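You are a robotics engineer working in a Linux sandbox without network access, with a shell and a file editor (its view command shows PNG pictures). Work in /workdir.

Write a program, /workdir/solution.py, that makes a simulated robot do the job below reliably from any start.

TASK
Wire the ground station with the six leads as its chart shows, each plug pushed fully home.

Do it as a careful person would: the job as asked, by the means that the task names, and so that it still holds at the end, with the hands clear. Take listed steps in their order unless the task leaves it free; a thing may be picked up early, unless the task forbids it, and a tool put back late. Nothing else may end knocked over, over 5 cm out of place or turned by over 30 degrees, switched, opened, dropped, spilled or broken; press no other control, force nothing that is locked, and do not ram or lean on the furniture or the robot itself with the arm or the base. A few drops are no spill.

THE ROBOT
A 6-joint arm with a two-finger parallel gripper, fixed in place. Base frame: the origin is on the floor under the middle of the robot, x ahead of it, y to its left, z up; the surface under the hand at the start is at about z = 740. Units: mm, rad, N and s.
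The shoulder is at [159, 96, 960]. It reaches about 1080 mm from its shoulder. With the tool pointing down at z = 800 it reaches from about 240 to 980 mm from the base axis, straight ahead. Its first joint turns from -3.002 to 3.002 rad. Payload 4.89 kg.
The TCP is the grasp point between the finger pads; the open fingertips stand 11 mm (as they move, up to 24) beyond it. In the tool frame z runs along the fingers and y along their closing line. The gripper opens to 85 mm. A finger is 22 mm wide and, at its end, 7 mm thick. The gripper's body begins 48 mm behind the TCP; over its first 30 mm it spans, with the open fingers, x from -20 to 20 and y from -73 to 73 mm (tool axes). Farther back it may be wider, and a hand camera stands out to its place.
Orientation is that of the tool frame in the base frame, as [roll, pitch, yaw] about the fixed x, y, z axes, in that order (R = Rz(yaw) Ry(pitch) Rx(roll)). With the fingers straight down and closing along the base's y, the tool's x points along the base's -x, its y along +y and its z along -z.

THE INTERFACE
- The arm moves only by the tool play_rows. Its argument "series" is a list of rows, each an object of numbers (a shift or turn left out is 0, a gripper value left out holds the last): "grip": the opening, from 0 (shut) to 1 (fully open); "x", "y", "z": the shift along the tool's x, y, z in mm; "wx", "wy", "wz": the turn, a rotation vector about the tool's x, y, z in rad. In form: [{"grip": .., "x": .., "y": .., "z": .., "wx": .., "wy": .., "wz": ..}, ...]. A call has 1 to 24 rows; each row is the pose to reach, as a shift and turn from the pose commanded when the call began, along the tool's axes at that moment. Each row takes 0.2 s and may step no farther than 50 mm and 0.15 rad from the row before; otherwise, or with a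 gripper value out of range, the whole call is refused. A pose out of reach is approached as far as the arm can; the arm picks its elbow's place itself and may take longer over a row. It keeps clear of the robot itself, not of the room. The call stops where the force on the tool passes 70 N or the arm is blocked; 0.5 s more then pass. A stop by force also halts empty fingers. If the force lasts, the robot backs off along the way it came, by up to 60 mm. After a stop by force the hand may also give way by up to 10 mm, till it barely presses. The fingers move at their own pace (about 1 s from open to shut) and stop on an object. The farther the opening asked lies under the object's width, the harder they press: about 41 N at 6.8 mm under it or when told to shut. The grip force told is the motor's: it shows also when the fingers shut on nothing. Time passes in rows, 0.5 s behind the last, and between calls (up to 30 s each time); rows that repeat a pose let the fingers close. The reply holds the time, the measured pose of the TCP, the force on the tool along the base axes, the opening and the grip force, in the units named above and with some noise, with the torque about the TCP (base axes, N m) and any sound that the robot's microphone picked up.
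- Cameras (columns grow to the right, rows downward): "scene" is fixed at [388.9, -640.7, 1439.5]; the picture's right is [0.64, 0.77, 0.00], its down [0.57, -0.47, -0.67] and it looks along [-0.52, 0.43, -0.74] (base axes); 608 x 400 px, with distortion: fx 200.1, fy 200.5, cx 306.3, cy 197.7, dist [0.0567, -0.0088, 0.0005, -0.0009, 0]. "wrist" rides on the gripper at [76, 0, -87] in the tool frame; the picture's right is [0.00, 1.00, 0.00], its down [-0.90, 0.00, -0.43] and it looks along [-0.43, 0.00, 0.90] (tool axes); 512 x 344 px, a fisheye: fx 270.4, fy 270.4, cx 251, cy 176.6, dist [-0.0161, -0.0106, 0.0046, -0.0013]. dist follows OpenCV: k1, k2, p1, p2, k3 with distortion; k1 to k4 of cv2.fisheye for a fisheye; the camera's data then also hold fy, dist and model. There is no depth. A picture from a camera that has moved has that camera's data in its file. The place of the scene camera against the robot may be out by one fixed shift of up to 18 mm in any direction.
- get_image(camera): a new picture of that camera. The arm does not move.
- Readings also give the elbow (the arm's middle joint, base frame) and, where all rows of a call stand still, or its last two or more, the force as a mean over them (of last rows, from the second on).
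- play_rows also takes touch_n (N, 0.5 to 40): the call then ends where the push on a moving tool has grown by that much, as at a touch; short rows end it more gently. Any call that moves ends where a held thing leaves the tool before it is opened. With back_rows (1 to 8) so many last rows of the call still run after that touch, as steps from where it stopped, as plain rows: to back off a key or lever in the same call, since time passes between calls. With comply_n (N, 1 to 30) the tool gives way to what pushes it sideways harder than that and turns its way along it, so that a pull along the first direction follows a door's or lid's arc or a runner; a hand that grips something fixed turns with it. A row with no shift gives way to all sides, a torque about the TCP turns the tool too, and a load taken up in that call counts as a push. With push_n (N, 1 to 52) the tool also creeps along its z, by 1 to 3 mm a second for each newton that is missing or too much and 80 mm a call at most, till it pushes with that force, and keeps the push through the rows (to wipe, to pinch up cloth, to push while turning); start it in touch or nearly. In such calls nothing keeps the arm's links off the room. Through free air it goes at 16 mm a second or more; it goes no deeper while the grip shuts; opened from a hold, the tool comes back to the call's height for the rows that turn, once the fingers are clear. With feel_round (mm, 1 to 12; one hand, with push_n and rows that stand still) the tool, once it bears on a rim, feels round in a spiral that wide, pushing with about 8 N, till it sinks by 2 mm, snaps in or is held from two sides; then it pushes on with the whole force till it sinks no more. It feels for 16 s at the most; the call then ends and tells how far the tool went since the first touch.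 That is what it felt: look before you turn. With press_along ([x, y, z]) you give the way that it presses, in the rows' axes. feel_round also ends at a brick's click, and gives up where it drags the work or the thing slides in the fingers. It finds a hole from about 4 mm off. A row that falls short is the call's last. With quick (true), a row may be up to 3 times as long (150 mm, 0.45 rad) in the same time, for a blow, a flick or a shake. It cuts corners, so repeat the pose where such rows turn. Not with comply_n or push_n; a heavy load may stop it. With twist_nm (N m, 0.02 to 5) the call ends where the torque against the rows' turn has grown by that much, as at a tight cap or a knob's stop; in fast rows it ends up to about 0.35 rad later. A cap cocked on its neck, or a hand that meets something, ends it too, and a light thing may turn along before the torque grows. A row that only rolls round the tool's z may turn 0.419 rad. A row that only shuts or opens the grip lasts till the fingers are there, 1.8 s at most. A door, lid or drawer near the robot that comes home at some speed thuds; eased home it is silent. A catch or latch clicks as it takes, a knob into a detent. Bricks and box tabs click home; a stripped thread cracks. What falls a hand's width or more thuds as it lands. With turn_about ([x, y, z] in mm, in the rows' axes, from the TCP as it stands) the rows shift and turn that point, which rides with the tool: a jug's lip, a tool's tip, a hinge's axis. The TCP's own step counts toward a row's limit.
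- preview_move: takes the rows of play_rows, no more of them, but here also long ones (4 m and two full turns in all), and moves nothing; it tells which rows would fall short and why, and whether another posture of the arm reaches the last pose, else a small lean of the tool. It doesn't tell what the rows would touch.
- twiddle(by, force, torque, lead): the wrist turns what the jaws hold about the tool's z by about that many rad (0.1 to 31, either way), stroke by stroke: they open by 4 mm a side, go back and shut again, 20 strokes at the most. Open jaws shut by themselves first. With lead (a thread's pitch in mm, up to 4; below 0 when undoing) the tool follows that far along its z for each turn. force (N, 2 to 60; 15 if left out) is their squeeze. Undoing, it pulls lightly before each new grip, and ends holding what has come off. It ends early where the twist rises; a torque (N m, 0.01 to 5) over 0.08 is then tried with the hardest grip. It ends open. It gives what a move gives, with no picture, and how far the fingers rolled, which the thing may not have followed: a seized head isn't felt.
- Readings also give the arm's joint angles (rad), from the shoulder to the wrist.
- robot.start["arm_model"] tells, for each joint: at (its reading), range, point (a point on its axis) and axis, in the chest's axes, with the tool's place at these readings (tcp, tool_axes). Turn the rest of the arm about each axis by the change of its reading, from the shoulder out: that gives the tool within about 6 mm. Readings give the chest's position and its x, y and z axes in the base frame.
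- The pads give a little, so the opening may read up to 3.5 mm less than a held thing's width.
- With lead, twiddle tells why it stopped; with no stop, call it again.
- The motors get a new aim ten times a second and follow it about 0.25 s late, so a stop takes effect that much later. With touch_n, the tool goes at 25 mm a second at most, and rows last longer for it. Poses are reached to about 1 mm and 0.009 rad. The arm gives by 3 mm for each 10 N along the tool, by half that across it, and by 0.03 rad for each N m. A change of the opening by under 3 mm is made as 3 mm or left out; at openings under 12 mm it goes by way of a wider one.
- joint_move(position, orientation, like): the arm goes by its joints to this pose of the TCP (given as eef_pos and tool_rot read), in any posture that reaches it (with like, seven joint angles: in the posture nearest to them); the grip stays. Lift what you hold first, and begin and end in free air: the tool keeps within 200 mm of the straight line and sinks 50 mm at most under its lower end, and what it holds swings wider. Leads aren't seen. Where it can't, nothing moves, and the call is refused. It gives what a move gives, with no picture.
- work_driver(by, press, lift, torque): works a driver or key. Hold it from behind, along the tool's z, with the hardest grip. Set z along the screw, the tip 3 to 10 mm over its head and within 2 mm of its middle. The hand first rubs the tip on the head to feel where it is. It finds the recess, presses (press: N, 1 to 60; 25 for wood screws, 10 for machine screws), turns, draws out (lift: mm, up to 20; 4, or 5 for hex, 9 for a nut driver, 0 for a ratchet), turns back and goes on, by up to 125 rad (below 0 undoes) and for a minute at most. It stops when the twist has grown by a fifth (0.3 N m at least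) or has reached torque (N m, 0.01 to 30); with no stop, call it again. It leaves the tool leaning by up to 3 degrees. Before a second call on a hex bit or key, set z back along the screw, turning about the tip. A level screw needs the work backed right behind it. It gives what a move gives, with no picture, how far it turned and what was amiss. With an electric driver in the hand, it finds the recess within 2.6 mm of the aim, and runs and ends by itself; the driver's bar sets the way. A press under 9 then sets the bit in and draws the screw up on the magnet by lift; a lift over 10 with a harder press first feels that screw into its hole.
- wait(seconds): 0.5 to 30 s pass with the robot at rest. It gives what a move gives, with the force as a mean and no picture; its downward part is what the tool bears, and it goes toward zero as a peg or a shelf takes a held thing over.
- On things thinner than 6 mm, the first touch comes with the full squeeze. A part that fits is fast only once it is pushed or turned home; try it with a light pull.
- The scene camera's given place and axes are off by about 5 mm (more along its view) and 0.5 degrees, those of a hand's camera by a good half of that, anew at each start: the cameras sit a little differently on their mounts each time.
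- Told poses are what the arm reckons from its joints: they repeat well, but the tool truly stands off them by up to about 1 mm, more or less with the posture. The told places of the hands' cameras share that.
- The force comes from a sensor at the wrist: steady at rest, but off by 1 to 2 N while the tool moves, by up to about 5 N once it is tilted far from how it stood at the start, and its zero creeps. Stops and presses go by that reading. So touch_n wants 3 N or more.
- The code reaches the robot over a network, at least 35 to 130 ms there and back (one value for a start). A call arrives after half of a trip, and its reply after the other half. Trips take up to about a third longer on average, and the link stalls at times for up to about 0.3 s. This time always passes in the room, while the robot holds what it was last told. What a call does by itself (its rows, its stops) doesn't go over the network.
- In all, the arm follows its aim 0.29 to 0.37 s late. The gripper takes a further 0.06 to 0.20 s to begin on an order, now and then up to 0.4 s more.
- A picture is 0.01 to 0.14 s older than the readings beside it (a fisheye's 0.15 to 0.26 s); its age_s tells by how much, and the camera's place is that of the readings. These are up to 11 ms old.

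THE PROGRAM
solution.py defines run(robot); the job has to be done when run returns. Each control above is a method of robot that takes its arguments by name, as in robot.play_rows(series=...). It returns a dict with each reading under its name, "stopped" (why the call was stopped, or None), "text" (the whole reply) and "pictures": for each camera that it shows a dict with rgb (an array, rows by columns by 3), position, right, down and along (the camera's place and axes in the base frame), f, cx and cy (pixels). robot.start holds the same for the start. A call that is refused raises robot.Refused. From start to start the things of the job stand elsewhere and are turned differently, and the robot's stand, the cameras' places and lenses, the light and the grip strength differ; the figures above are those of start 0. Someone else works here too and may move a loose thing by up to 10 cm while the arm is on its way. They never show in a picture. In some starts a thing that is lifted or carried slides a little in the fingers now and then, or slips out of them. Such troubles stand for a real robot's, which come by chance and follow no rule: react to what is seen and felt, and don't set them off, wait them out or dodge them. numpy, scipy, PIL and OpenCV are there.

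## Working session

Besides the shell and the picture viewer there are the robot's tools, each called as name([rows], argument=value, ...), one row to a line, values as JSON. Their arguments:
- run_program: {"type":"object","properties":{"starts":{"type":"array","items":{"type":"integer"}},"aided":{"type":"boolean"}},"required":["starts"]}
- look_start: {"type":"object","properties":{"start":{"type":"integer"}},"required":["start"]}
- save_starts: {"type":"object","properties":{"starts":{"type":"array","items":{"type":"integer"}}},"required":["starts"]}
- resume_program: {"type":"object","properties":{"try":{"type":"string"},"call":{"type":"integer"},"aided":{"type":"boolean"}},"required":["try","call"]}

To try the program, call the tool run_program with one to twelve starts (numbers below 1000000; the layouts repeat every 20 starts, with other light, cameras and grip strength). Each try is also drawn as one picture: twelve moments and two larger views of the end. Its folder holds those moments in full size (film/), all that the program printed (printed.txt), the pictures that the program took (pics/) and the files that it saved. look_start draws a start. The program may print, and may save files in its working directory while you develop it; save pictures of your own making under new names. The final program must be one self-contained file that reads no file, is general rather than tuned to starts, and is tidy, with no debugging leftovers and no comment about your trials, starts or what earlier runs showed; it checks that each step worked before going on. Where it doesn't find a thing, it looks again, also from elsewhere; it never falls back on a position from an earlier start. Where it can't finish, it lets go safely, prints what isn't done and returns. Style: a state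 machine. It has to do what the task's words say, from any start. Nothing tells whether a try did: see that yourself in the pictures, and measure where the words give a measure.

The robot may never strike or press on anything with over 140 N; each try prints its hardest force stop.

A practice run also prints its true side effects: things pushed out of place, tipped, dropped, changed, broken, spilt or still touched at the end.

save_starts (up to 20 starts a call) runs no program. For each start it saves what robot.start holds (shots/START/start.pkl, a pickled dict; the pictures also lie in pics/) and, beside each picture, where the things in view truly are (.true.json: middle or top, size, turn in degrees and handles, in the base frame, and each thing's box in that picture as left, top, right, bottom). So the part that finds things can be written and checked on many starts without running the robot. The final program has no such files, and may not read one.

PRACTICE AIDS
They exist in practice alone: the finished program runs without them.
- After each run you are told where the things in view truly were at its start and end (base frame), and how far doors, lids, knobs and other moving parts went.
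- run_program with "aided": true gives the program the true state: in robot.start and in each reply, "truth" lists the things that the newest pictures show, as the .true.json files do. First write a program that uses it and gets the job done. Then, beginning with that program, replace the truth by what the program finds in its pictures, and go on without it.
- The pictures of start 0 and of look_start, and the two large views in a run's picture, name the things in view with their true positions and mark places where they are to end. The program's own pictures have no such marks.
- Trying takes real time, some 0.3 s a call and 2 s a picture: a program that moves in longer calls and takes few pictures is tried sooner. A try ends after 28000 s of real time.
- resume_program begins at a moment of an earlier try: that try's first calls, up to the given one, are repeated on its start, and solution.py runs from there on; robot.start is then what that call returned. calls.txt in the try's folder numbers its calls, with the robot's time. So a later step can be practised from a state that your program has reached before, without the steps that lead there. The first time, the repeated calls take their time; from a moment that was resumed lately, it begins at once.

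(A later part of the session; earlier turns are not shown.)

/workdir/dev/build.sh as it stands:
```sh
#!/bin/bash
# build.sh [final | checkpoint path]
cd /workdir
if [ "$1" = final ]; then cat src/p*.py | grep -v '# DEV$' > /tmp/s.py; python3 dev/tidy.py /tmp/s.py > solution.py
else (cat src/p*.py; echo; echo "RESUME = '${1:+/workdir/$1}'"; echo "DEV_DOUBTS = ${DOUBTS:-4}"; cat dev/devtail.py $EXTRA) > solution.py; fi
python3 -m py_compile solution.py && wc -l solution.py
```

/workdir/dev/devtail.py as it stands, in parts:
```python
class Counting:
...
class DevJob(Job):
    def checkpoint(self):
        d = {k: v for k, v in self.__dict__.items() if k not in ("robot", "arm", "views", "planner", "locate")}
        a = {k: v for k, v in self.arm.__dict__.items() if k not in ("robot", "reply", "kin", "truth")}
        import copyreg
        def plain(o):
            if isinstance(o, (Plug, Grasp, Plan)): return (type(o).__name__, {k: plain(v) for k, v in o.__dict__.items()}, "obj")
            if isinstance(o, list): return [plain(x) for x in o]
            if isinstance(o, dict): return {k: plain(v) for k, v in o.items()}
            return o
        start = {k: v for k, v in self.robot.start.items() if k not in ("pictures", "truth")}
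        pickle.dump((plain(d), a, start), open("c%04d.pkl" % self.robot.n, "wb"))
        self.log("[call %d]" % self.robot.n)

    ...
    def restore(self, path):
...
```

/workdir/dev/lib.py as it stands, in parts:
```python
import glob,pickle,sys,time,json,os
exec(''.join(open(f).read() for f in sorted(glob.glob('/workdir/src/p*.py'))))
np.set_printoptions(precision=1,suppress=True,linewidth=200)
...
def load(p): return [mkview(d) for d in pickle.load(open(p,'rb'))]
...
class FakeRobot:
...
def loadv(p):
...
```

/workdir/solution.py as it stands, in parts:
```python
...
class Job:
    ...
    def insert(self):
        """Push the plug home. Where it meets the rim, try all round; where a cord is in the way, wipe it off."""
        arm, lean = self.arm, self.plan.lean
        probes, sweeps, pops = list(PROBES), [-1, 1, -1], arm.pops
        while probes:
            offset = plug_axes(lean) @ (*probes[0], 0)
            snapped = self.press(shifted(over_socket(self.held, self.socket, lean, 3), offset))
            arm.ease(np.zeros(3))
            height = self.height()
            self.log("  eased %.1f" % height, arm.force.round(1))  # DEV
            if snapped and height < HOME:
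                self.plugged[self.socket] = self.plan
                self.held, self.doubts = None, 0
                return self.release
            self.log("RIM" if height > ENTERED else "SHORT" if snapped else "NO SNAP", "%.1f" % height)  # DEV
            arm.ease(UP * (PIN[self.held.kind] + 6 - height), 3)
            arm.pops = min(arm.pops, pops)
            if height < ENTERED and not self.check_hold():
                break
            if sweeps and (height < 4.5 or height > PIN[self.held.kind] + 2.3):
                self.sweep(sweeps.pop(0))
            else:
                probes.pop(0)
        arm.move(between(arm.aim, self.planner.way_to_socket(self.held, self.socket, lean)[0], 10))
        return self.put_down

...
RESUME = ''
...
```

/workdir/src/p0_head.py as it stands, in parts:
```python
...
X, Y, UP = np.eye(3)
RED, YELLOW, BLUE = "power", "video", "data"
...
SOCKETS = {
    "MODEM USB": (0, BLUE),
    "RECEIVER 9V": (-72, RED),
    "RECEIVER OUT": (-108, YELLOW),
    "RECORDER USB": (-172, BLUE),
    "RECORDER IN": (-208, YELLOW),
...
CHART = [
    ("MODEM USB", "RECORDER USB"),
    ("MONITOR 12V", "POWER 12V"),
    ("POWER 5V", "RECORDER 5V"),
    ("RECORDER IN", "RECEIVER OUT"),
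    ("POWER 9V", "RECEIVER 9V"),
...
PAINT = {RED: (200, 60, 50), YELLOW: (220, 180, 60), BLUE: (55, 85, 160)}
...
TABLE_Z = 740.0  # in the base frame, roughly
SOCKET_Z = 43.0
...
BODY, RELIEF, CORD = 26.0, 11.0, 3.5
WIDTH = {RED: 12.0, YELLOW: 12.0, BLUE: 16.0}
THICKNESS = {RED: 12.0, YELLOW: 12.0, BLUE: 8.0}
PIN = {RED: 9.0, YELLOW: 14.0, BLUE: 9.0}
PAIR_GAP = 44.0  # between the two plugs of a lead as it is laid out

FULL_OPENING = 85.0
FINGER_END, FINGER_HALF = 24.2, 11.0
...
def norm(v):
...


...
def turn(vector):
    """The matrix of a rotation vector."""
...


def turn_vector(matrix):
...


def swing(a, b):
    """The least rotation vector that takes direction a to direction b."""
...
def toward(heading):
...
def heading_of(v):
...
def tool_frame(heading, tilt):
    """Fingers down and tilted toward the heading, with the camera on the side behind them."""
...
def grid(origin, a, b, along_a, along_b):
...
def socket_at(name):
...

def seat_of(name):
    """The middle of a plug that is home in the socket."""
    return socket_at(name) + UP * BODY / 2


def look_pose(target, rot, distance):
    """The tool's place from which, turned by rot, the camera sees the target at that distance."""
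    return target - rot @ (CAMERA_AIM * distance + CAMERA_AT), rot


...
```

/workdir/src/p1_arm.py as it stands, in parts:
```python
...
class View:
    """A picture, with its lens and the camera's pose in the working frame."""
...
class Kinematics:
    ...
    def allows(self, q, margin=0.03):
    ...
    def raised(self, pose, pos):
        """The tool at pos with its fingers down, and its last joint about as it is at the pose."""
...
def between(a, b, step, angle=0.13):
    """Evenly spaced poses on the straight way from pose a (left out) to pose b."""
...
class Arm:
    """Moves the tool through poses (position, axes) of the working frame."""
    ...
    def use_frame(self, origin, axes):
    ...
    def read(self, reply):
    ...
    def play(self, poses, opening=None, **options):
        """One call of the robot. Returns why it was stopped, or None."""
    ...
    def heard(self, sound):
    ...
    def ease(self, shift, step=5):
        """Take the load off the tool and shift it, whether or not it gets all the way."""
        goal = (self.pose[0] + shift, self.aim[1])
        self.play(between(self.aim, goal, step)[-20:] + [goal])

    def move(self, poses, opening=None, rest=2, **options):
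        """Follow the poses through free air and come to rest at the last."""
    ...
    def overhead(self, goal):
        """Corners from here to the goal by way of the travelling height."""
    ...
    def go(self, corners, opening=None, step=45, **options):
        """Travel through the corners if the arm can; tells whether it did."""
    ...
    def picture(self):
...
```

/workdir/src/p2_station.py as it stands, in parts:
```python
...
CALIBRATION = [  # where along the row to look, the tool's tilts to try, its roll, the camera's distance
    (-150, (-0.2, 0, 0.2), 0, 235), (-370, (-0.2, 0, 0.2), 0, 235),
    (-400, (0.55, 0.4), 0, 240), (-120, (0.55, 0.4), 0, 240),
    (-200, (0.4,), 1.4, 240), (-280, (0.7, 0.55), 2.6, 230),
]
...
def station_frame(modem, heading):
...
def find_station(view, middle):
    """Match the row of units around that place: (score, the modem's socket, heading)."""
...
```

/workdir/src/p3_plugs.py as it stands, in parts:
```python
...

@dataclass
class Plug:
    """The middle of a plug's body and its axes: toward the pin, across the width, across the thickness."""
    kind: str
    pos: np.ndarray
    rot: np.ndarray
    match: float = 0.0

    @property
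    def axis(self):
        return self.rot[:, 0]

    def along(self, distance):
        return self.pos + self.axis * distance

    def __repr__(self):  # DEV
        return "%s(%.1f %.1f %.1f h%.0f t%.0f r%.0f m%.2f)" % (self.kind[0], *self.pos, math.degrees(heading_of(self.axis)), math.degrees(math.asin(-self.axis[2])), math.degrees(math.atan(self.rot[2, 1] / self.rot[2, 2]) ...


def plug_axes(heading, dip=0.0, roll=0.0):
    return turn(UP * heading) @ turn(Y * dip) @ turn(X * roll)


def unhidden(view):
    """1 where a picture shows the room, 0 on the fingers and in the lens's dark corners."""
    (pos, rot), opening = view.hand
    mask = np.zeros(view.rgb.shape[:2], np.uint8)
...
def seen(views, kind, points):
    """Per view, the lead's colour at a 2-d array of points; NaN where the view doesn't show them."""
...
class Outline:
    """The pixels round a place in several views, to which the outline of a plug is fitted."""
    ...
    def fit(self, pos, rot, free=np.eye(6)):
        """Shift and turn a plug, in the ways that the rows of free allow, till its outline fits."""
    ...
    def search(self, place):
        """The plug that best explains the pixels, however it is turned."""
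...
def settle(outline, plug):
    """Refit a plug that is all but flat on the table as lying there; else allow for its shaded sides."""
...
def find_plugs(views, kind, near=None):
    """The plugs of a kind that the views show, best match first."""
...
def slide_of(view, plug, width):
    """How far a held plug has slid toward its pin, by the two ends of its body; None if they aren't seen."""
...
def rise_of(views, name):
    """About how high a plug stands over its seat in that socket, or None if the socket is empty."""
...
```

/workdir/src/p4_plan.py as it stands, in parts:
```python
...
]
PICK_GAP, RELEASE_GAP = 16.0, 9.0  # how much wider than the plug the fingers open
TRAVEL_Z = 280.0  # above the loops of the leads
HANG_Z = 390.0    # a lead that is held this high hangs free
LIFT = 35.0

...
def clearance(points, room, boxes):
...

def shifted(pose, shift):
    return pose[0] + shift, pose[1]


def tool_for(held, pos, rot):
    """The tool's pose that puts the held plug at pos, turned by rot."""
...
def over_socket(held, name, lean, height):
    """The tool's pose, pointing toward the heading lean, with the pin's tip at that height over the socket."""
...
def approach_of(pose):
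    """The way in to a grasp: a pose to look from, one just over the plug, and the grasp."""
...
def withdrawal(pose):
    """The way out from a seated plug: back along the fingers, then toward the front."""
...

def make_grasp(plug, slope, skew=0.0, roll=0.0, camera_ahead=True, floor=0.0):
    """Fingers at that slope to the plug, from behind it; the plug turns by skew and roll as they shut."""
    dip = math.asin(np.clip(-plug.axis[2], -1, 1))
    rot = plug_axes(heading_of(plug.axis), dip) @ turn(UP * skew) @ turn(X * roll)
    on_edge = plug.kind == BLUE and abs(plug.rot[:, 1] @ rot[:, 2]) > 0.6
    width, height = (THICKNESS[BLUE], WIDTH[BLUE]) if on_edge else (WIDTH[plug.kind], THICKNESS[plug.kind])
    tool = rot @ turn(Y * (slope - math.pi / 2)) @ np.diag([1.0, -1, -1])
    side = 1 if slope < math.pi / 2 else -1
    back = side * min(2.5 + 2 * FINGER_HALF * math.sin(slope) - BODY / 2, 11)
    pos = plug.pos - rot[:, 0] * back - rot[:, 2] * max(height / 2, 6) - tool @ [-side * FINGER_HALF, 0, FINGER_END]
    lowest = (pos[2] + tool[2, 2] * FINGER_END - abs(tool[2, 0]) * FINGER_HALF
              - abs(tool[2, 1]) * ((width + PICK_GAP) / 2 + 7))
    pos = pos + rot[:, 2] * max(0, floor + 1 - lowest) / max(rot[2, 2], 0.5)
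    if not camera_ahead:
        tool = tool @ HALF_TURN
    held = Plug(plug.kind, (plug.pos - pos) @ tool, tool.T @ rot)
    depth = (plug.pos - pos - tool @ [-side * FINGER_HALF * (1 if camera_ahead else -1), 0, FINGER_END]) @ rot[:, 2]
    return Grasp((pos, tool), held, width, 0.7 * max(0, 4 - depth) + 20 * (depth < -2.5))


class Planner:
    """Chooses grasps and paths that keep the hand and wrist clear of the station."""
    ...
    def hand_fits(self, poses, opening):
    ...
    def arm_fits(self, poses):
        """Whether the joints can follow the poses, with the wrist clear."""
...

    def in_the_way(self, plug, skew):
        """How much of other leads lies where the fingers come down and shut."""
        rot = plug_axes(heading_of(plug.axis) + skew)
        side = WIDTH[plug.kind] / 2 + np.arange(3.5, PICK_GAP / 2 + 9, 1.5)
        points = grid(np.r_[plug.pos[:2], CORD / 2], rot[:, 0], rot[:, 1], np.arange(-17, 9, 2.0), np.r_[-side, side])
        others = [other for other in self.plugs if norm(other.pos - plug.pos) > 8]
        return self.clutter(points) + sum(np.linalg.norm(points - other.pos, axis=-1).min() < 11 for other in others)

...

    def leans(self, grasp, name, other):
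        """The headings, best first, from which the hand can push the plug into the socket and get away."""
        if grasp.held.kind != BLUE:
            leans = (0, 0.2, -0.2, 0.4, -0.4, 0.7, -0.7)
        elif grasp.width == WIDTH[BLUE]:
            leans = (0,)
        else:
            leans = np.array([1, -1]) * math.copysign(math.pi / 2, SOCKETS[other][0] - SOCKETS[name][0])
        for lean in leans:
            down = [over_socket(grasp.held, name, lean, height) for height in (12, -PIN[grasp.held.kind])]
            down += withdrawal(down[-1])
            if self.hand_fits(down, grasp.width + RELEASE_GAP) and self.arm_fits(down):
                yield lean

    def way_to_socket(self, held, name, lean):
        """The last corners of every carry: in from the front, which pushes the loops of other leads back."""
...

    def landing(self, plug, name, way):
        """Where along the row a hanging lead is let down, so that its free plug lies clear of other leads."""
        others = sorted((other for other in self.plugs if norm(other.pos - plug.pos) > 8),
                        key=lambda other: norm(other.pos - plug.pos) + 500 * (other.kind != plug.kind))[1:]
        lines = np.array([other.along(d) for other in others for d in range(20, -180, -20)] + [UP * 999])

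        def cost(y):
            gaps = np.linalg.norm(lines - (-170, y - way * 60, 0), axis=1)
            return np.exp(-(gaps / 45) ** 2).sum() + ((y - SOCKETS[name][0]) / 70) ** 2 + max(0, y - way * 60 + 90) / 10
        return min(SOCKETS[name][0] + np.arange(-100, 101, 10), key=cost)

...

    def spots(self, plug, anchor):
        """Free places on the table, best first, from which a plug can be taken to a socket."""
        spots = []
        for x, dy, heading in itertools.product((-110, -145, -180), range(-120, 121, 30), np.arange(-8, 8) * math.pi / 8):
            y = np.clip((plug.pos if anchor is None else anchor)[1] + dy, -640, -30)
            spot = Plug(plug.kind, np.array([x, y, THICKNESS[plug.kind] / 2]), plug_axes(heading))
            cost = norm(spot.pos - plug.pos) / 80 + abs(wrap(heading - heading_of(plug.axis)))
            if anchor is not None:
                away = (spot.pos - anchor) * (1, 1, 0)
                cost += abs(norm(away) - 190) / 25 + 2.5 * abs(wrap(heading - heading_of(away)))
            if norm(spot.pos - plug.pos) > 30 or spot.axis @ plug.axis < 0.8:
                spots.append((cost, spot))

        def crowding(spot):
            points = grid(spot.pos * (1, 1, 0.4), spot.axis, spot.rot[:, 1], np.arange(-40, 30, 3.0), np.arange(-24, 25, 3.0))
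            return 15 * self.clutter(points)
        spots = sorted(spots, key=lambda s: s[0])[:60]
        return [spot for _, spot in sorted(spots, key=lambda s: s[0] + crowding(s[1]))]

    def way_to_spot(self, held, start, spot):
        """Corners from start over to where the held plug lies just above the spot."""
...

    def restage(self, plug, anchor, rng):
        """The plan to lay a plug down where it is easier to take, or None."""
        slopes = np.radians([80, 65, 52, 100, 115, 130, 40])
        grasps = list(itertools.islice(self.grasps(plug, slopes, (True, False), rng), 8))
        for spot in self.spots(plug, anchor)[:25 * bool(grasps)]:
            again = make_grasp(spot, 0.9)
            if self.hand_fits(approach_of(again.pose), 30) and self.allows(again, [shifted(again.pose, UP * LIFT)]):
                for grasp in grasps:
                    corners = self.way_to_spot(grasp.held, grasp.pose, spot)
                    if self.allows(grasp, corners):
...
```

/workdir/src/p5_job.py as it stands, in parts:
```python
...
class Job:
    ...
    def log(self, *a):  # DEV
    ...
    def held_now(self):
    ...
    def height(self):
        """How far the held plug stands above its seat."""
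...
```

```bash
cd /workdir && grep -n -E '\[call' runs/025_start50/log.txt | sed -n 8,9p; cat > /tmp/x.py <<'EOF'

class Exp(DevJob):
    def insert(self):
        arm, lean = self.arm, self.plan.lean
        mouth = socket_at(self.socket)
        for tx, ty in ((0, 0), (0, 0.06), (0, -0.06), (0.05, 0), (-0.05, 0)):
            start = over_socket(self.held, self.socket, lean, 3)
            R = turn(np.array([tx, ty, 0]))
            start = (mouth + R @ (start[0] - mouth), R @ start[1])
            arm.move(between(arm.aim, start, 6), rest=3)
            rest, give = arm.force, np.zeros(3)
            t0 = np.array(arm.reply["wrist_torque"]) @ arm.frame[1]
            self.log("tilt", tx, ty, t0.round(3), [k for k in arm.reply if k not in ("text",)] if tx == ty == 0 else "")
            for _ in range(16):
                arm.play([shifted(arm.aim, give - UP * 2.5)] * 3)
                force = arm.force - rest
                t = (np.array(arm.reply["wrist_torque"]) @ arm.frame[1] - t0) * 1000 + np.cross(arm.pose[0] - mouth, force)
                entered = self.height() < 12
                self.log("  h %.1f" % self.height(), force.round(1), t.round(), (self.held_now().along(20) - mouth)[:2].round(1), turn_vector(arm.pose[1] @ start[1].T).round(3))
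                if force[2] > (19 if entered else 11) or self.height() < 2:
                    break
                give = np.clip(force * 0.25, -0.8, 0.8) * (1, 1, 0)
            arm.ease(UP * (20 - self.height()), 3)
        return None

def run(robot):
    reply = robot.start
    robot = Counting(robot)
    robot.__dict__["start"] = dict(pickle.load(open(RESUME, "rb"))[2], **{k: v for k, v in reply.items() if k != "arm_model"})
    job = Exp(robot)
    job.restore(RESUME)
    job.run()
EOF
ls runs/025_start50/c*.pkl | sed -n 8,9p
```

```text
125:608 [call 447]
165:754 [call 564]
runs/025_start50/c0447.pkl
runs/025_start50/c0564.pkl
```

```bash
cd /workdir && EXTRA=/tmp/x.py dev/build.sh runs/025_start50/c0447.pkl
```

```text
1471 solution.py
```

resume_program(try="025_start50", call=447)

```text
start 50: the program ran to its end; ended at 728 s after 89 calls; force stops 0; side effects: gs video0 b is still touched; picture: runs/027_start50/film.png
truly, at the start (base frame, mm): power lead middle [641.0, -134.0, 743.0]; power plug middle [719.0, -220.0, 746.0], turned 31.0 degrees; power plug middle [682.0, -243.0, 746.0], turned 31.0 degrees; power lead middle [350.0, -352.0, 744.0]; power plug middle [457.0, -398.0, 746.0], turned 57.0 degrees; power plug middle [432.0, -434.0, 746.0], turned 53.0 degrees; power lead middle [319.0, -359.0, 743.0]; power plug middle [387.0, -452.0, 746.0], turned 25.0 degrees; power plug middle [346.0, -473.0, 746.0], turned 24.0 degrees; video lead middle [471.0, -267.0, 743.0]; video plug middle [552.0, -353.0, 746.0], turned 32.0 degrees; video plug middle [515.0, -377.0, 746.0], turned 32.0 degrees; video lead middle [239.0, -536.0, 743.0]; video plug middle [330.0, -611.0, 746.0], turned 40.0 degrees; video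 plug middle [297.0, -639.0, 746.0], turned 40.0 degrees; data lead middle [525.0, -150.0, 742.0]
truly, at the end (base frame, mm): power lead middle [527.0, -484.0, 800.0]; power plug middle [569.0, -468.0, 797.0], turned -45.0 degrees; power plug middle [502.0, -534.0, 797.0], turned -134.0 degrees; power lead middle [369.0, -521.0, 744.0]; power plug middle [424.0, -423.0, 746.0], turned 133.0 degrees; power plug middle [448.0, -440.0, 746.0], turned 158.0 degrees; power lead middle [407.0, -591.0, 794.0]; power plug middle [478.0, -559.0, 797.0], turned -135.0 degrees; power plug middle [397.0, -639.0, 797.0], turned -136.0 degrees; video lead middle [705.0, -374.0, 831.0]; video plug middle [617.0, -420.0, 795.0], turned -135.0 degrees; video plug middle [688.0, -346.0, 813.0], turned -135.0 degrees; video lead middle [239.0, -536.0, 743.0]; video plug middle [331.0, -611.0, 746.0], turned 39.0 degrees; video plug middle [297.0, -639.0, 746.0], turned 40.0 degrees; data lead middle [716.0, -379.0, 822.0]
```

```bash
cd /workdir && grep -v -E 'seats|ends' runs/027_start50/log.txt | cut -c1-330
```

```text
608 [call 447]
628 survey 29 n 7 scene 15
628 -> RECEIVER OUT v(-156.5 -189.0 6.0 h-154 t-0 r0 m0.82) spot None held v(-2.2 -0.0 24.4 h0 t-36 r-0 m0.00) w 12.0 cost 0.0 q6 -0.32 lean 0 [[-76.0, -108.0, 109.0]]
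643   near 30 8 v(-157.4 -189.5 6.0 h-153 t-0 r0 m0.87) [-0.9 -0.5  0. ]
648   down False [-0.9  1.6 -0.6] [-0.1  0.2 -0.2] [ 0.002 -0.005  0.002]
649   shut 12.0 [-1.   1.7 -0.5] [-0.1  0.2 -0.2]
651    held 31 12.0 slide 1.5
657   carried 12.0 [ 2.4 -1.3  1.5] scene 16
657    held 32 12.0 slide -0.25
659 tilt 0 0 [0.106 0.403 0.15 ] ['stopped', 'time', 'eef_pos', 'tool_rot', 'contact_force', 'mean force', 'wrist_torque', 'gripper_width', 'grip_force', 'joint angles', 'elbow', "joints allow a turn about the tool's z of", 'chest position', 'chest axes', 'pictures']
660   h 14.4 [ 0.1 -0.   0.1] [-5. 28. -9.] [0.1 0. ] [-0.006 -0.001  0.001]
662   h 13.5 [ 0.7 -0.8  3.1] [-3. 28.  7.] [ 0.3 -0.6] [-0.007 -0.006 -0.001]
663   h 11.0 [ 1.5 -2.3  3.5] [-18.  29.  -3.] [ 1.1 -1.5] [-0.009 -0.008 -0.001]
664   h 9.9 [ 0.1 -0.8  5.9] [-34.  80. -13.] [ 1.  -1.6] [-0.007 -0.007 -0.001]
666   h 7.0 [-0.2 -0.3  4.2] [  4. -51.   5.] [ 1.3 -1.5] [-0.006 -0.006  0.001]
667   h 5.9 [-0.9 -0.2  8.1] [-18.  -9.   4.] [ 1.1 -1.6] [-0.006 -0.009  0.001]
668   h 5.1 [-1.  -0.6 11. ] [ -4. -16.  10.] [ 1.1 -1.5] [-0.006 -0.015  0.001]
669   h 4.6 [ 1.3  0.3 14.2] [-20. -16.  -4.] [ 1.  -1.4] [-0.004 -0.022  0.002]
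671      heard snap [ -20. -109.   70.]
671   h 0.4 [-0.  -0.4 12.3] [ 0. 58. 27.] [ 0.9 -1.5] [-0.005 -0.014  0.   ]
673      heard pop [ -21. -110.   90.]
675 tilt 0 0.06 [0.064 0.347 0.11 ] 
676   h 15.3 [-0.  -0.   0.5] [58. 37. 30.] [0.6 0.2] [ 0.004 -0.003  0.   ]
677   h 13.6 [ 0.6 -0.7  3.3] [36. 66. 33.] [ 0.6 -0.2] [ 0.002 -0.006 -0.   ]
679   h 11.3 [ 1.2 -2.   4.2] [51. 12. 46.] [ 1.6 -1.3] [ 0.001 -0.008 -0.001]
680   h 9.6 [ 0.4 -2.6  6.1] [40. 74. 36.] [ 1.5 -1.3] [-0.    -0.01  -0.001]
681   h 7.2 [-0.  -0.7  5.7] [38. 79. 73.] [ 1.1 -1.4] [ 0.004 -0.008  0.001]
682   h 7.1 [-0.5 -0.7  9.2] [22. 91. 51.] [ 1.2 -1.5] [ 0.004 -0.012  0.002]
684   h 6.2 [-1.2 -0.6 13.2] [36. 73. 59.] [ 1.4 -1.4] [ 0.004 -0.017  0.   ]
685   h 5.2 [-1.3 -0.5 15.5] [17. 81. 36.] [ 1.4 -1.6] [ 0.004 -0.02   0.   ]
686      heard snap [ -18. -110.   71.]
686   h 0.6 [-1.  -0.4 15.1] [-12.  18.  36.] [ 1.2 -1.4] [ 0.003 -0.019  0.002]
689      heard pop [ -17. -110.   91.]
691 tilt 0 -0.06 [0.099 0.382 0.17 ] 
692   h 14.4 [ 0.2 -0.2 -0.3] [21. 28. 34.] [-0.3 -0.5] [-0.005  0.002  0.001]
693   h 13.1 [ 1.  -0.9  2.1] [40. 24. 31.] [-0.1 -0.7] [-0.006 -0.003  0.   ]
695   h 10.5 [ 1.7 -1.7  3.4] [-27.  24.  -0.] [ 0.6 -1.4] [-0.008 -0.004 -0.001]
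696   h 9.7 [ 0.2 -0.7  6.3] [-4.  1. 17.] [ 0.6 -1.5] [-0.006 -0.007  0.   ]
697   h 6.9 [ 0.8 -0.5  5.7] [37. 26. 42.] [ 0.7 -1.4] [-0.005 -0.005  0.002]
698   h 6.8 [-0.4 -0.7 10.1] [15. 81. 24.] [ 0.7 -1.4] [-0.005 -0.01  -0.   ]
700   h 6.7 [-0.5 -0.7 14.9] [11. 44. 26.] [ 0.7 -1.4] [-0.001 -0.015 -0.001]
701   h 6.6 [-0.6 -0.7 20.1] [ 16. 118.  44.] [ 0.8 -1.3] [ 0.    -0.021  0.001]
705 tilt 0.05 0 [0.085 0.311 0.14 ] 
706   h 14.0 [ 0.  -0.3  0.5] [31. 61. 56.] [ 0.3 -0.4] [ 0.006 -0.001 -0.003]
708   h 13.3 [ 0.6 -0.9  3.6] [29. 83. 81.] [ 0.6 -0.7] [ 0.006 -0.006 -0.002]
709   h 10.4 [ 1.2 -2.1  4.7] [ 20. 140.  57.] [ 0.9 -1.8] [ 0.004 -0.008 -0.005]
710   h 9.5 [ 0.2 -0.6  6.7] [-11. 133.  -8.] [ 1.1 -1.8] [ 0.007 -0.007 -0.003]
712   h 7.1 [ 0.3 -0.1  6.3] [  1. 130.  52.] [ 1.  -1.6] [ 0.007 -0.009 -0.001]
713   h 7.0 [-0.7 -0.4 10.8] [-11. 126.  56.] [ 0.9 -1.8] [ 0.006 -0.013 -0.003]
714   h 6.3 [-0.3 -0.4 14.8] [-38. 168.  57.] [ 0.9 -1.5] [ 0.007 -0.018 -0.   ]
715   h 6.0 [-0.6 -0.4 18.8] [-43. 239.  56.] [ 0.8 -1.5] [ 0.007 -0.023 -0.003]
717   h 5.7 [-0.8 -0.5 22.7] [-51. 186.  78.] [ 0.9 -1.3] [ 0.007 -0.029 -0.002]
721 tilt -0.05 0 [0.113 0.354 0.15 ] 
722   h 14.2 [-0.  -0.   0.4] [24. 13. 31.] [-0.5  0.7] [-0.001  0.002 -0.001]
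723   h 14.2 [-0.4 -0.1  4.3] [  6. -17.  13.] [-0.5  0.6] [-0.001 -0.003 -0.002]
725   h 14.3 [-1.  -0.1 10.2] [-6.  2. -5.] [-0.5  0.6] [-0.    -0.01  -0.002]
726   h 14.2 [-0.9 -0.3 14.3] [51. 29. 38.] [-0.5  0.6] [-0.    -0.016 -0.003]
```

```bash
cd /workdir && cat > dev/t26.py <<'EOF'
import glob,re,sys,numpy as np
PROBES = [(0, 0), (1.5, 0), (-1.5, 0), (3, 0), (-3, 0), (0, 1.5), (0, -1.5), (4.5, 0), (-4.5, 0)]
for f in sorted(glob.glob('runs/%s_*/log.txt'%sys.argv[1])):
    out=[]
    for b in open(f).read().split(' -> ')[1:]:
        k=re.search(r' ([pvd])\(',b)[1]; P=[l for l in b.split('\n') if ' push ' in l]
        if P and 'S' in P[-1] and 'sweep' not in b and 'RETAKE' not in b:
            d=np.array(re.search(r'\[([^\]]*)\]',P[-1])[1].split(),float)+PROBES[len(P)-1]
            out.append('%s%d(%.1f,%.1f)'%(k,len(P),*d))
    print(f[-10:-8],*out)
EOF
python3 dev/t26.py 025
```

```text
40 d1(-0.5,-0.8) d7(-0.4,-1.2) p1(-0.7,-1.1) p1(-0.4,-1.1) p1(-0.2,-1.0) p1(-0.2,-1.4) v1(-0.4,-1.2) v1(-1.5,-1.3) p1(-0.4,-1.1) p1(-0.9,-1.1) v1(-0.5,-0.9) v3(-3.0,-1.3)
41 d2(1.5,1.1) d1(1.1,-0.3) p1(1.1,1.3) p2(0.7,0.8) p1(0.9,1.4) p1(1.0,1.6) v2(1.2,1.5) v2(2.2,0.9) p1(1.1,1.4) p2(1.6,1.2) v4(1.9,1.2) v1(1.1,1.2)
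42 d1(-0.5,-1.3) d1(-0.4,-1.0) p1(0.5,-1.1) p1(0.6,-1.1) p1(0.6,-0.8) p1(0.0,-1.0) v1(-1.2,-1.5) v1(0.6,-1.4) p2(0.8,-1.3) v1(1.2,-1.1) v1(1.3,-1.2)
43 d7(-0.6,-1.6) d1(-0.8,-0.9) p1(0.2,-1.3) p1(0.1,-1.2) p1(0.1,-1.4) p1(-1.1,-1.0) v1(0.3,-1.5) v1(0.0,-1.4) p1(0.2,-1.1) p1(-0.3,-1.5) v1(0.4,-0.9) v1(0.4,-1.3)
44 d1(-0.1,0.4) d1(-1.6,0.5) p1(-0.4,0.5) p1(-1.7,0.8) p1(-0.7,0.6) p1(-0.9,0.8) v1(-0.4,0.5) v1(-1.8,0.5) p1(-0.5,0.9) p3(-2.2,0.9) v1(-1.0,0.8) v5(-3.0,0.9)
45 d1(-0.8,-1.3)
46 d1(-0.5,-1.3) d2(-0.5,-1.1) p1(-1.0,-0.5)
47 d2(0.9,0.2) d3(0.2,-0.2) p1(0.9,0.4) p1(1.0,0.3) p1(1.4,0.3) p1(0.6,0.9) v1(0.7,0.3) p1(0.9,0.5) p1(0.9,0.3) v1(1.3,0.4) v1(0.5,0.3)
48 d1(-1.3,-0.3) d1(-1.4,-0.7) p1(-1.8,-0.7) p1(-1.4,-0.2) p1(-1.9,-0.7) p1(-1.6,-0.6) v3(-1.8,-0.3) v3(-2.3,-0.8) p1(-1.7,-0.6) p1(-1.7,-0.5) v1(-2.0,-0.4) v1(-1.2,-1.0)
49 d1(0.5,-1.1) d3(-0.5,-0.8) p1(1.2,-0.8) p1(0.4,-0.8) p1(0.6,-1.0) p1(0.7,-0.7) v1(0.4,-0.9) p1(-0.1,-0.7) p1(0.0,-0.8) v1(0.8,-1.0)
50 d2(0.8,-1.4) d5(-2.9,-1.2) p1(0.6,-1.0) p1(0.3,-1.4) p1(-0.1,-1.3) p1(1.0,-1.4) v1(0.5,-1.1) v1(0.2,-1.6) p1(-0.4,-1.2)
51 d1(-0.7,0.7) d2(0.2,1.0) p1(-0.9,1.3) p1(-0.6,1.2) p1(-0.7,1.2) p1(-1.5,1.3) v3(-1.2,1.3) v5(-2.4,0.9) p1(-0.7,1.2) p1(-1.0,1.1)
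```

```bash
cd /workdir && cat > dev/ed.py <<'EOF'
def sub(path, a, b):
    path='/workdir/src/'+path; s=open(path).read(); assert s.count(a)==1, (path,a,s.count(a)); open(path,'w').write(s.replace(a,b))
def block(path, start, end, new):
    path='/workdir/src/'+path; s=open(path).read(); assert s.count(start)==1,(start,s.count(start)); i=s.index(start); j=s.index(end,i) if end else len(s); open(path,'w').write(s[:i]+new+s[j:])
def add(path, new):
    path='/workdir/src/'+path; s=open(path).read().rstrip('\n'); open(path,'w').write(s+'\n'+new)
P0,P1,P2,P3,P4,P5='p0_head.py','p1_arm.py','p2_station.py','p3_plugs.py','p4_plan.py','p5_job.py'
EOF
python3 - <<'EOF'
exec(open('/workdir/dev/ed.py').read())
sub(P0,'PAIR_GAP = 44.0  # between the two plugs of a lead as it is laid out\n','CORD_LENGTH = 368.0  # between the two strain reliefs\n')
add(P3,'''

# ---------------------------------------------------------------- following a cord

STRIDE = 6.0
BENDS = np.array([(0, 0)] + [(bend * math.cos(a), bend * math.sin(a)) for bend, n in ((0.13, 6), (0.33, 8))
                             for a in np.arange(n) * math.tau / n])


def follow_cord(views, plug, length):
    """The likeliest courses of a plug's cord, best first, and how badly each fits the views, per stride."""
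    paths, ways, costs = plug.along(-BODY / 2 - RELIEF)[None, None], -plug.axis[None], np.zeros(1)
    for _ in range(round(length / STRIDE)):
        side = np.cross(ways, (0.13, 0.21, 1))
        side /= np.linalg.norm(side, axis=1, keepdims=True)
        ways = ways[:, None] + BENDS @ np.stack([side, np.cross(ways, side)], 1)
        ways /= np.linalg.norm(ways, axis=2, keepdims=True)
        points = paths[:, None, -1] + ways * STRIDE
        shown = seen(views, plug.kind, points)
        support = (np.nansum(shown, 0) + 0.1) / (np.isfinite(shown).sum(0) + 0.6)
        costs = (costs[:, None] + (1 - support) ** 2 + 2.5 * (BENDS ** 2).sum(1) + 9 * (points[..., 2] < 0)).ravel()
        order = np.argsort(costs)
        cells = np.dstack([points / 2.5, ways / 0.3]).reshape(-1, 6)[order].round().astype(int)
        keep = order[np.sort(np.unique(cells @ 211 ** np.arange(6), return_index=True)[1])[:400]]
        paths = np.concatenate([paths[keep // len(BENDS)], points.reshape(-1, 1, 3)[keep]], 1)
        ways, costs = ways.reshape(-1, 3)[keep], costs[keep]
        yield paths, costs / (paths.shape[1] - 1)


def cord_of(views, plug, others):
    """Where a plug's cord goes: (the other plug that it ends at or None, whether it starts along the table)."""
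    flat = False
    for paths, costs in follow_cord(views, plug, CORD_LENGTH + 2 * STRIDE):
        length = (paths.shape[1] - 1) * STRIDE
        if length == 25 * STRIDE:
            flat = paths[0, :, 2].max() < 10 and costs[0] < 0.17
        for other in others if length > CORD_LENGTH - 2 * STRIDE else []:
            there = np.linalg.norm(paths[:, -1] - other.along(-BODY / 2 - RELIEF), axis=1) < 7
            if other is not plug and np.any(there & ((paths[:, -1] - paths[:, -2]) @ other.axis > 0.8 * STRIDE)):
                return other, flat
    return None, flat
''')
sub(P3,'"""The likeliest courses of a plug\'s cord, best first, and how badly each fits the views, per stride."""','"""Stride by stride, the likeliest courses of a plug\'s cord, best first, and how badly they fit."""')

sub(P4,'''PICK_GAP, RELEASE_GAP = 16.0, 9.0  # how much wider than the plug the fingers open
TRAVEL_Z = 280.0  # above the loops of the leads
HANG_Z = 390.0    # a lead that is held this high hangs free
''','''PICK_GAPS, RELEASE_GAP = (16.0, 8.0), 9.0  # how much wider than the plug the fingers open
TRAVEL_Z = 280.0  # above the loops of the leads
HANG_Z = 560.0    # a lead that is held this high hangs free, and any that lay across it has slid off
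''')
block(P4,'@dataclass\nclass Grasp','def shifted','''@dataclass
class Grasp:
    """A pose of the tool, the plug as it then sits in the tool frame, and the opening on it and before."""
    pose: tuple
    held: Plug
    width: float
    opening: float
    cost: float
    slack: float = 1.5

    def explains(self, opening):
        return self.width - 2.5 < opening < self.width + self.slack


@dataclass
class Plan:
    """How a plug is taken and carried: to a socket, with the tool turned by lean, or to a spot on the table."""
    grasp: Grasp
    corners: list
    cost: float
    lean: float = None
    spot: Plug = None
    landing: np.ndarray = None  # where the lead's other plug comes to lie


''')
sub(P4,'def make_grasp(plug, slope, skew=0.0, roll=0.0, camera_ahead=True, floor=0.0):','def make_grasp(plug, slope, skew=0.0, roll=0.0, gap=PICK_GAPS[0], camera_ahead=True, floor=0.0):')
sub(P4,'((width + PICK_GAP) / 2 + 7))','((width + gap) / 2 + 7))')
sub(P4,'return Grasp((pos, tool), held, width, 0.7 *','return Grasp((pos, tool), held, width, width + gap, 0.7 *')
block(P4,'    def in_the_way(self','    def leans(self','''    def cords_beside(self, middle, heading, half_length, width, opening):
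        """How much of the table is covered by leads where the fingertips come down and shut."""
        side = np.arange(width / 2 + 3, opening / 2 + 9, 1.5)
        return self.clutter(grid(np.r_[middle[:2], CORD / 2], toward(heading), toward(heading + math.pi / 2),
                                 np.arange(-half_length, half_length + 1, 2.0), np.r_[-side, side]))

    def meets_plug(self, grasp, plug):
        """Whether the fingers would meet another plug as they come down or shut."""
        pos, rot = grasp.pose
        points = np.array([(x, side * y, FINGER_END - up) for up in range(0, 21, 5) for x in np.linspace(-11, 11, 5)
                           for y in np.linspace(grasp.width / 2 + 1, grasp.opening / 2 + 7 + up / 5, 5)
                           for side in (-1, 1)]) @ rot.T + pos
        for other in self.plugs:
            if other.match > 0.62 and 8 < norm(other.pos - plug.pos) and norm(other.pos - pos) < 80:
                half = np.array([BODY, WIDTH[other.kind], THICKNESS[other.kind]]) / 2
                boxes = np.array([(-half, half), ((-half[0] - RELIEF, -3, -3), (half[0] + PIN[other.kind], 3, 3))])
                if clearance((points - other.pos) @ other.rot, 0.5, boxes).min() < 0:
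                    return True
        return False

    def grasps(self, plug, slopes, sides, chance):
        """The grasps with room for the hand, about the best first. Chance varies them from try to try."""
        @functools.cache
        def clutter(skew, from_front, gap):
            heading = heading_of(plug.axis) + skew
            middle = plug.pos + toward(heading) * (7 if from_front else -7)
            return self.cords_beside(middle, heading, 8, WIDTH[plug.kind], WIDTH[plug.kind] + gap)

        options = [(abs(slope - slopes[0]) * 4 + abs(skew) * 5 + abs(roll) * 7 + (PICK_GAPS[0] - gap) / 5
                    + 12 * clutter(skew, slope > math.pi / 2, gap) + chance(), slope, skew, roll, gap, ahead)
                   for slope in slopes for skew in (0, 0.07, -0.07, 0.15, -0.15, 0.3, -0.3)
                   for roll in (0, 0.15, -0.15, 0.35, -0.35) for gap in PICK_GAPS for ahead in sides]
        for cost, slope, skew, roll, gap, ahead in sorted(options):
            over_cords = clutter(skew, slope > math.pi / 2, gap) > 0.04
            for floor in (CORD - 0.7, 7, SOCKET_Z) if over_cords else (0, CORD, 7, SOCKET_Z):
                grasp = make_grasp(plug, slope, skew, roll, gap, ahead, floor)
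                if grasp.cost < 20 and self.hand_fits(approach_of(grasp.pose)[::-1], grasp.opening):
                    if not self.meets_plug(grasp, plug) and self.arm_fits(approach_of(grasp.pose)):
                        grasp.cost += cost
                        yield grasp
                    break

    def cord_grasps(self, plug, chance):
        """The grasps on the cord behind a plug, with the fingers straight down."""
        *_, (paths, _) = follow_cord(self.views, plug, 130)
        for i in range(2, len(paths[0]) - 2):
            point, heading = paths[0, i], heading_of(paths[0, i - 2] - paths[0, i + 2])
            pos = np.r_[point[:2], max(point[2] - 9, 0.7) + FINGER_END]
            cost = 5 + i / 5 + 30 * self.cords_beside(point, heading, 11, CORD, CORD + 10)
            for tool in (tool_frame(heading, 0), tool_frame(heading + math.pi, 0)):
                held = Plug(plug.kind, (plug.pos - pos) @ tool, tool.T @ plug_axes(heading_of(plug.axis)))
                grasp = Grasp((pos, tool), held, CORD, CORD + 10, cost + chance(), slack=4)
                way_in = approach_of(grasp.pose)
                if self.hand_fits(way_in, grasp.opening) and not self.meets_plug(grasp, plug) and self.arm_fits(way_in):
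                    yield grasp

''')
block(P4,'    def landing(self','    def spots(self','''    def landing(self, plug, name):
        """Where near a socket the free plug of a hanging lead can be let down clear of other leads."""
        others = sorted((other for other in self.plugs if norm(other.pos - plug.pos) > 8),
                        key=lambda other: norm(other.pos - plug.pos) + 500 * (other.kind != plug.kind))[1:]
        lines = np.array([other.along(d) for other in others for d in range(20, -180, -20)] + [UP * 999])

        def cost(place):
            gaps = np.linalg.norm(lines - place, axis=1)
            return np.exp(-(gaps / 45) ** 2).sum() + ((place[1] - middle) / 70) ** 2 + max(0, place[1] + 90) / 10
        middle = SOCKETS[name][0] - 55 * way_along(name)
        return min((np.array([-150, middle + shift, 6]) for shift in range(-100, 101, 10)), key=cost)

    def hangs(self, start, name, landing):
        """Ways to lift a whole lead till it hangs, and to let it down with its free plug at the landing."""
        way = way_along(name)
        y = landing[1] + 55 * way
        for x, tilt, z in ((-180, 0.6, HANG_Z), (-165, 0.35, HANG_Z), (-135, 0.2, HANG_Z - 50)):
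            top = self.kin.raised(start, np.array([np.clip(start[0][0], -190, x + 15), min(start[0][1], -40), z]))
            rot = tool_frame(self.kin.bearing(np.array([x, y, 0])), tilt)
            yield [top, (np.array([x, y, z]), rot @ turn(UP * 1.6 * way)),
                   (np.array([x + 15, y, 210]), rot @ turn(UP * 1.2 * way))]

    def swings(self, start, name, lean):
        """Ways to turn the free plug of a lead upright, within the reach of its cord."""
        y = (start[0][1] + SOCKETS[name][0]) / 2
        for x, tilt in ((-125, 0.5), (-100, 0.25)):
            yield [(np.array([x, y, 115]), tool_frame(lean * 0.7, tilt))]

    def direct(self, plug, name, anchored, chance):
        """The plan to take a plug to its socket at one go, or None. anchored: its other end is in."""
        tried, landing = 0, None if anchored else self.landing(plug, name)
        for grasp in itertools.islice(self.grasps(plug, np.radians([54, 49, 58, 44, 38, 32]), (True,), chance), 60):
            lifted = shifted(grasp.pose, UP * LIFT)
            for lean in itertools.islice(self.leans(grasp, name), 2):
                for way in self.swings(lifted, name, lean) if anchored else self.hangs(lifted, name, landing):
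                    corners = [lifted] + way + self.way_to_socket(grasp.held, name, lean)
                    if self.allows(grasp, corners):
                        return Plan(grasp, corners, grasp.cost + 0.3 * lean ** 2, lean=lean, landing=landing)
                    tried += 1
            if tried > 40:
                break
        return None

''')
sub(P4,'def leans(self, grasp, name, other):','def leans(self, grasp, name):')
sub(P4,'np.array([1, -1]) * math.copysign(math.pi / 2, SOCKETS[other][0] - SOCKETS[name][0])','np.array([-1, 1]) * way_along(name) * math.pi / 2')
block(P4,'    def restage(self',None,'''    def restage(self, plug, anchor, chance):
        """The plan to lay a plug down where it is easier to take, or None."""
        slopes = np.radians([80, 65, 52, 100, 115, 130, 40])
        grasps = list(itertools.islice(self.grasps(plug, slopes, (True, False), chance), 8))
        grasps += sorted(self.cord_grasps(plug, chance), key=lambda grasp: grasp.cost)[:4]
        grasps.sort(key=lambda grasp: grasp.cost)
        for spot in self.spots(plug, anchor)[:25 * bool(grasps)]:
            again = make_grasp(spot, 0.9)
            if self.hand_fits(approach_of(again.pose), 30) and self.allows(again, [shifted(again.pose, UP * LIFT)]):
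                for grasp in grasps:
                    corners = self.way_to_spot(grasp.held, grasp.pose, spot)
                    if self.allows(grasp, corners):
                        return Plan(grasp, corners, grasp.cost + 8, spot=spot)
        return None
''')
sub(P0,'def seat_of(name):','''def other_end(name):
    return next(other for link in CHART if name in link for other in link if other != name)


def way_along(name):
    """1 if the socket's lead goes to the right from there, else -1."""
    return 1 if SOCKETS[other_end(name)][0] < SOCKETS[name][0] else -1


def seat_of(name):''')
EOF
cat > src/p5_job.py <<'EOF'


# ---------------------------------------------------------------- the job

TRIES = 16  # for each link
STOPS = 12  # blocked moves in all
RIM_FORCE, BIND_FORCE, SEAT_FORCE, MOST_FORCE = 9.5, 18.0, 20.0, 26.0
HOME = 1.8  # a plug that has snapped in reads less than this over its seat, unless something lies under it
PROBES = [(0, 0), (-1.5, 0), (1.5, 0), (0, -1.4), (0, 1.4), (-3, 0), (3, 0),
          (-1.5, -1.4), (1.5, 1.4), (-1.5, 1.4), (1.5, -1.4), (-4.5, 0), (4.5, 0)]


class Job:
    """The state machine: each state is a method that returns the next state, or None at the end."""

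    def __init__(self, robot):
        self.robot, self.arm = robot, Arm(robot)
        self.random = np.random.default_rng(0)
        self.tries = dict.fromkeys(CHART, 0)
        self.searches = self.stops = 0
        self.plugged = {}       # for each socket that has its plug, the plan that brought it there
        self.rises = {}         # how high each of those plugs last seemed to stand
        self.offsets = []       # how far from the aim the sockets were felt to be
        self.views, self.close_views = [], []
        self.doubts = 0         # rounds since a plug last went in
        self.attempts = []      # the places of the plugs that were tried in those rounds
        self.before = []        # where the other leads' plugs lay when the lead in work was taken
        self.expected = None    # where its free plug should lie
        self.socket = self.plug = self.planner = self.plan = self.held = None
        self.saved = 0  # DEV

    def log(self, *a):  # DEV
        print("%.0f" % self.arm.reply["time"], *a, file=open("log.txt", "a"))  # DEV

    def save(self, tag, views, **more):  # DEV
        self.saved += 1  # DEV
        pickle.dump(([{k: x for k, x in v.__dict__.items() if k not in ("colours", "open")} for v in views], set(self.plugged), more), open("v%03d_%s.pkl" % (self.saved, tag), "wb"))  # DEV

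    def scene(self):  # DEV
        self.scenes = getattr(self, "scenes", 0) + 1  # DEV
        self.robot.get_image(camera="scene")  # DEV
        return self.scenes  # DEV

    def run(self):
        state = self.locate
        while state:
            try:
                state = state()
            except (Blocked, self.robot.Refused) as reason:
                self.log("BLOCKED in", state.__name__, str(reason)[:60], self.arm.pose[0].round(), self.arm.force.round(), self.arm.opening, "scene", self.scene())  # DEV
                self.stops += 1
                state = self.back_off if self.stops <= STOPS + 2 else self.report

    # ---- finding things

    def locate(self):
        """Find the station from above, first where the scene camera suggests, then all round."""
        arm = self.arm
        arm.use_frame(np.zeros(3), np.eye(3))
        bearing = heading_of(self.robot.start["eef_pos"])
        scene = View(self.robot.start["pictures"]["scene"], arm.frame)
        score, modem, heading = find_station(scene, toward(bearing) * 550)
        places = [modem - toward(heading + math.pi / 2) * 260] if score > 0.4 else []
        places += [toward(bearing + change) * 750 for change in (0, 0.5, -0.5, 1.0, -1.0)]
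        for place in places[self.searches:]:
            self.searches += 1
            side = heading_of(place)
            over = toward(side) * np.clip(norm(place[:2]) - 20, 560, 700) + UP * (TABLE_Z + 410)
            if arm.go([(over, tool_frame(side, -0.15))], FULL_OPENING):
                score, modem, heading = find_station(arm.view(), place)
                if score > 0.5:
                    arm.use_frame(*station_frame(modem, heading))
                    return self.calibrate
        return self.report

    def calibrate(self):
        """Look at the sockets from many sides, to fix both the station and the camera's mount."""
        pictures = []
        for y, tilts, roll, distance in CALIBRATION:
            poses = (look_pose(np.array([0, y, SOCKET_Z]), tool_frame(0, tilt) @ turn(UP * roll), distance)
                     for tilt in tilts)
            if any(self.arm.go([pose], 0) for pose in poses):
                pictures.append(self.arm.picture())
        result = calibrate(pictures, self.arm.frame) if len(pictures) > 2 else None
        if result is None:
            return self.locate
        frame, self.arm.mount = result
        self.arm.use_frame(*frame)
        self.log("calib", len(pictures), "base", self.arm.kin.points[0].round())  # DEV
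        return self.survey

    def survey(self):
        """Look over the table from end to end; after a round in vain, from other places."""
        arm = self.arm
        shift = self.random.uniform((-70, -55), (30, 55)) * (self.doubts > 0)
        self.views, self.close_views = self.close_views, []
        for i in range(7)[::1 if arm.pose[0][1] > -300 else -1]:
            x, tilt = ((-100, 0.06), (-140, -0.3))[i % 2]
            target = np.r_[shift + (x, 30 - 110 * i), 0]
            poses = (look_pose(target, tool_frame(0, tilt + more), 385) for more in (0, 0.15, -0.15, 0.35))
            if any(arm.go(arm.overhead(pose), FULL_OPENING) for pose in poses):
                self.views.append(arm.view())
        self.save("survey", self.views)  # DEV
        self.log("survey", self.saved, "n", len(self.views), "scene", self.scene())  # DEV
        return self.inspect

    def inspect(self):
        """See whether the plugs that were put in are still there. A pop tells that one has come loose."""
        rises = {name: rise_of(self.views, name) for name in self.plugged}
        gone = [name for name in rises if rises[name] is None]
        for name in gone:
            self.log("PULLED", name)  # DEV
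            del self.plugged[name], rises[name]
            self.before, self.expected = [], None
        growth = {name: rise - self.rises.get(name, 0) for name, rise in rises.items()}
        self.log("  seats", *["%.1f" % rises[name] for name in SOCKETS if name in rises], "/", self.arm.pops)  # DEV
        popped, self.arm.pops, self.rises = self.arm.pops > len(gone), 0, rises
        if popped and growth and max(growth.values()) > 2:
            self.socket = max(growth, key=growth.get)
            return self.retake
        return self.choose

    def free_ends(self, plugs, anchor):
        """The plugs that may belong to the lead whose other end is in that socket, each with its doubt."""
        def doubt(plug):
            partner, flat = cord_of(self.views, plug, plugs)
            stayed = any(norm(plug.pos - old.pos) < 8 and plug.axis @ old.axis > 0.95 for old in self.before)
            astray = 0 if self.expected is None else min(norm(plug.pos - self.expected), 160) / 40
            return (10 * (partner is not None) + 3 * flat + 4.5 * stayed + astray + 20 * max(0, 0.76 - plug.match)
                    + 2 * (plug.pos[2] > 60) + max(0, norm(plug.pos - socket_at(anchor)) - 260) / 15)
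        ends = sorted(((doubt(plug), plug) for plug in plugs), key=lambda end: end[0])
        self.log("  ends", *["%s %.1f" % end[::-1] for end in ends[:3]], "off", None if self.expected is None or not ends else (ends[0][1].pos - self.expected).round())  # DEV
        return [end for end in ends if end[0] < min(8.5, ends[0][0] + 1.5)]

    def choose(self):
        """Pick the next socket and a plug for it: a lead that is half in comes first."""
        todo = [link for link in CHART if not self.plugged.keys() >= set(link) and self.tries[link] < TRIES]
        if not todo:
            return self.finish
        link = max(todo, key=lambda link: len(self.plugged.keys() & link) - self.tries[link] // 8 / 2)
        self.tries[link] += 1
        self.doubts += 1
        self.socket, other = link[::-1] if link[0] in self.plugged else link
        anchored, kind = other in self.plugged, SOCKETS[self.socket][1]
        if anchored and self.doubts % 5 == 0:
            self.socket = other
            return self.retake
        loose = [plug for k in PAINT for plug in find_plugs(self.views, k)
                 if all(norm(plug.pos - seat_of(name)) > 16 for name in self.plugged)]
        plugs = [plug for plug in loose if plug.kind == kind]
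        if anchored:
            ends = self.free_ends(plugs, other)
        else:
            count = sum(SOCKETS[name][1] == kind and name not in self.plugged for name in SOCKETS)
            ends = [(norm(plug.pos - socket_at(self.socket)) / 80 + 25 * max(0, 0.78 - plug.match), plug)
                    for plug in plugs[:count]]
        self.planner = Planner(self.arm, self.plugged, self.views, loose)
        best = self.best_plan(ends, socket_at(other) if anchored else None)
        if best is None:
            self.log("NO PLAN", self.socket, ends, plugs)  # DEV
            return self.survey
        self.plug, self.plan = best
        self.attempts.append(self.plug.pos)
        if anchored:
            self.expected = self.plug.pos
        else:
            partner = cord_of(self.views, self.plug, plugs)[0]
            self.before = [plug for plug in plugs if plug is not self.plug and plug is not partner]
            self.expected = self.plan.landing
        self.log("->", self.socket, self.plug, "spot", self.plan.spot, "held", self.plan.grasp.held, "w", self.plan.grasp.width, self.plan.grasp.opening, "cost %.1f" % self.plan.cost, "lean", self.plan.lean, [c[0].round().tolist() for c in self.plan.corners[2:3]])  # DEV
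        return self.approach

    def best_plan(self, ends, anchor):
        """One of the plugs and the plan for it, or None. What has failed before is less and less liked."""
        def chance():
            return self.random.uniform(0, min(self.doubts - 1, 3) * 1.5)

        def failures(plug):
            return sum(norm(plug.pos - place) < 10 for place in self.attempts)
        options = []
        for cost, plug in sorted(ends, key=lambda end: end[0] + 2 * failures(end[1]))[:4]:
            if not options or cost < min(option[0] for option in options):
                plan = self.planner.direct(plug, self.socket, anchor is not None, chance)
                if plan is not None:
                    options.append((cost + plan.cost + 4 * failures(plug), plug, plan))
        for cost, plug in sorted(ends, key=lambda end: end[0] + 2 * failures(end[1]))[:2]:
            if all(option[0] > cost + 9 for option in options):
                plan = self.planner.restage(plug, anchor, chance)
                if plan is not None:
                    options.append((cost + plan.cost + failures(plug), plug, plan))
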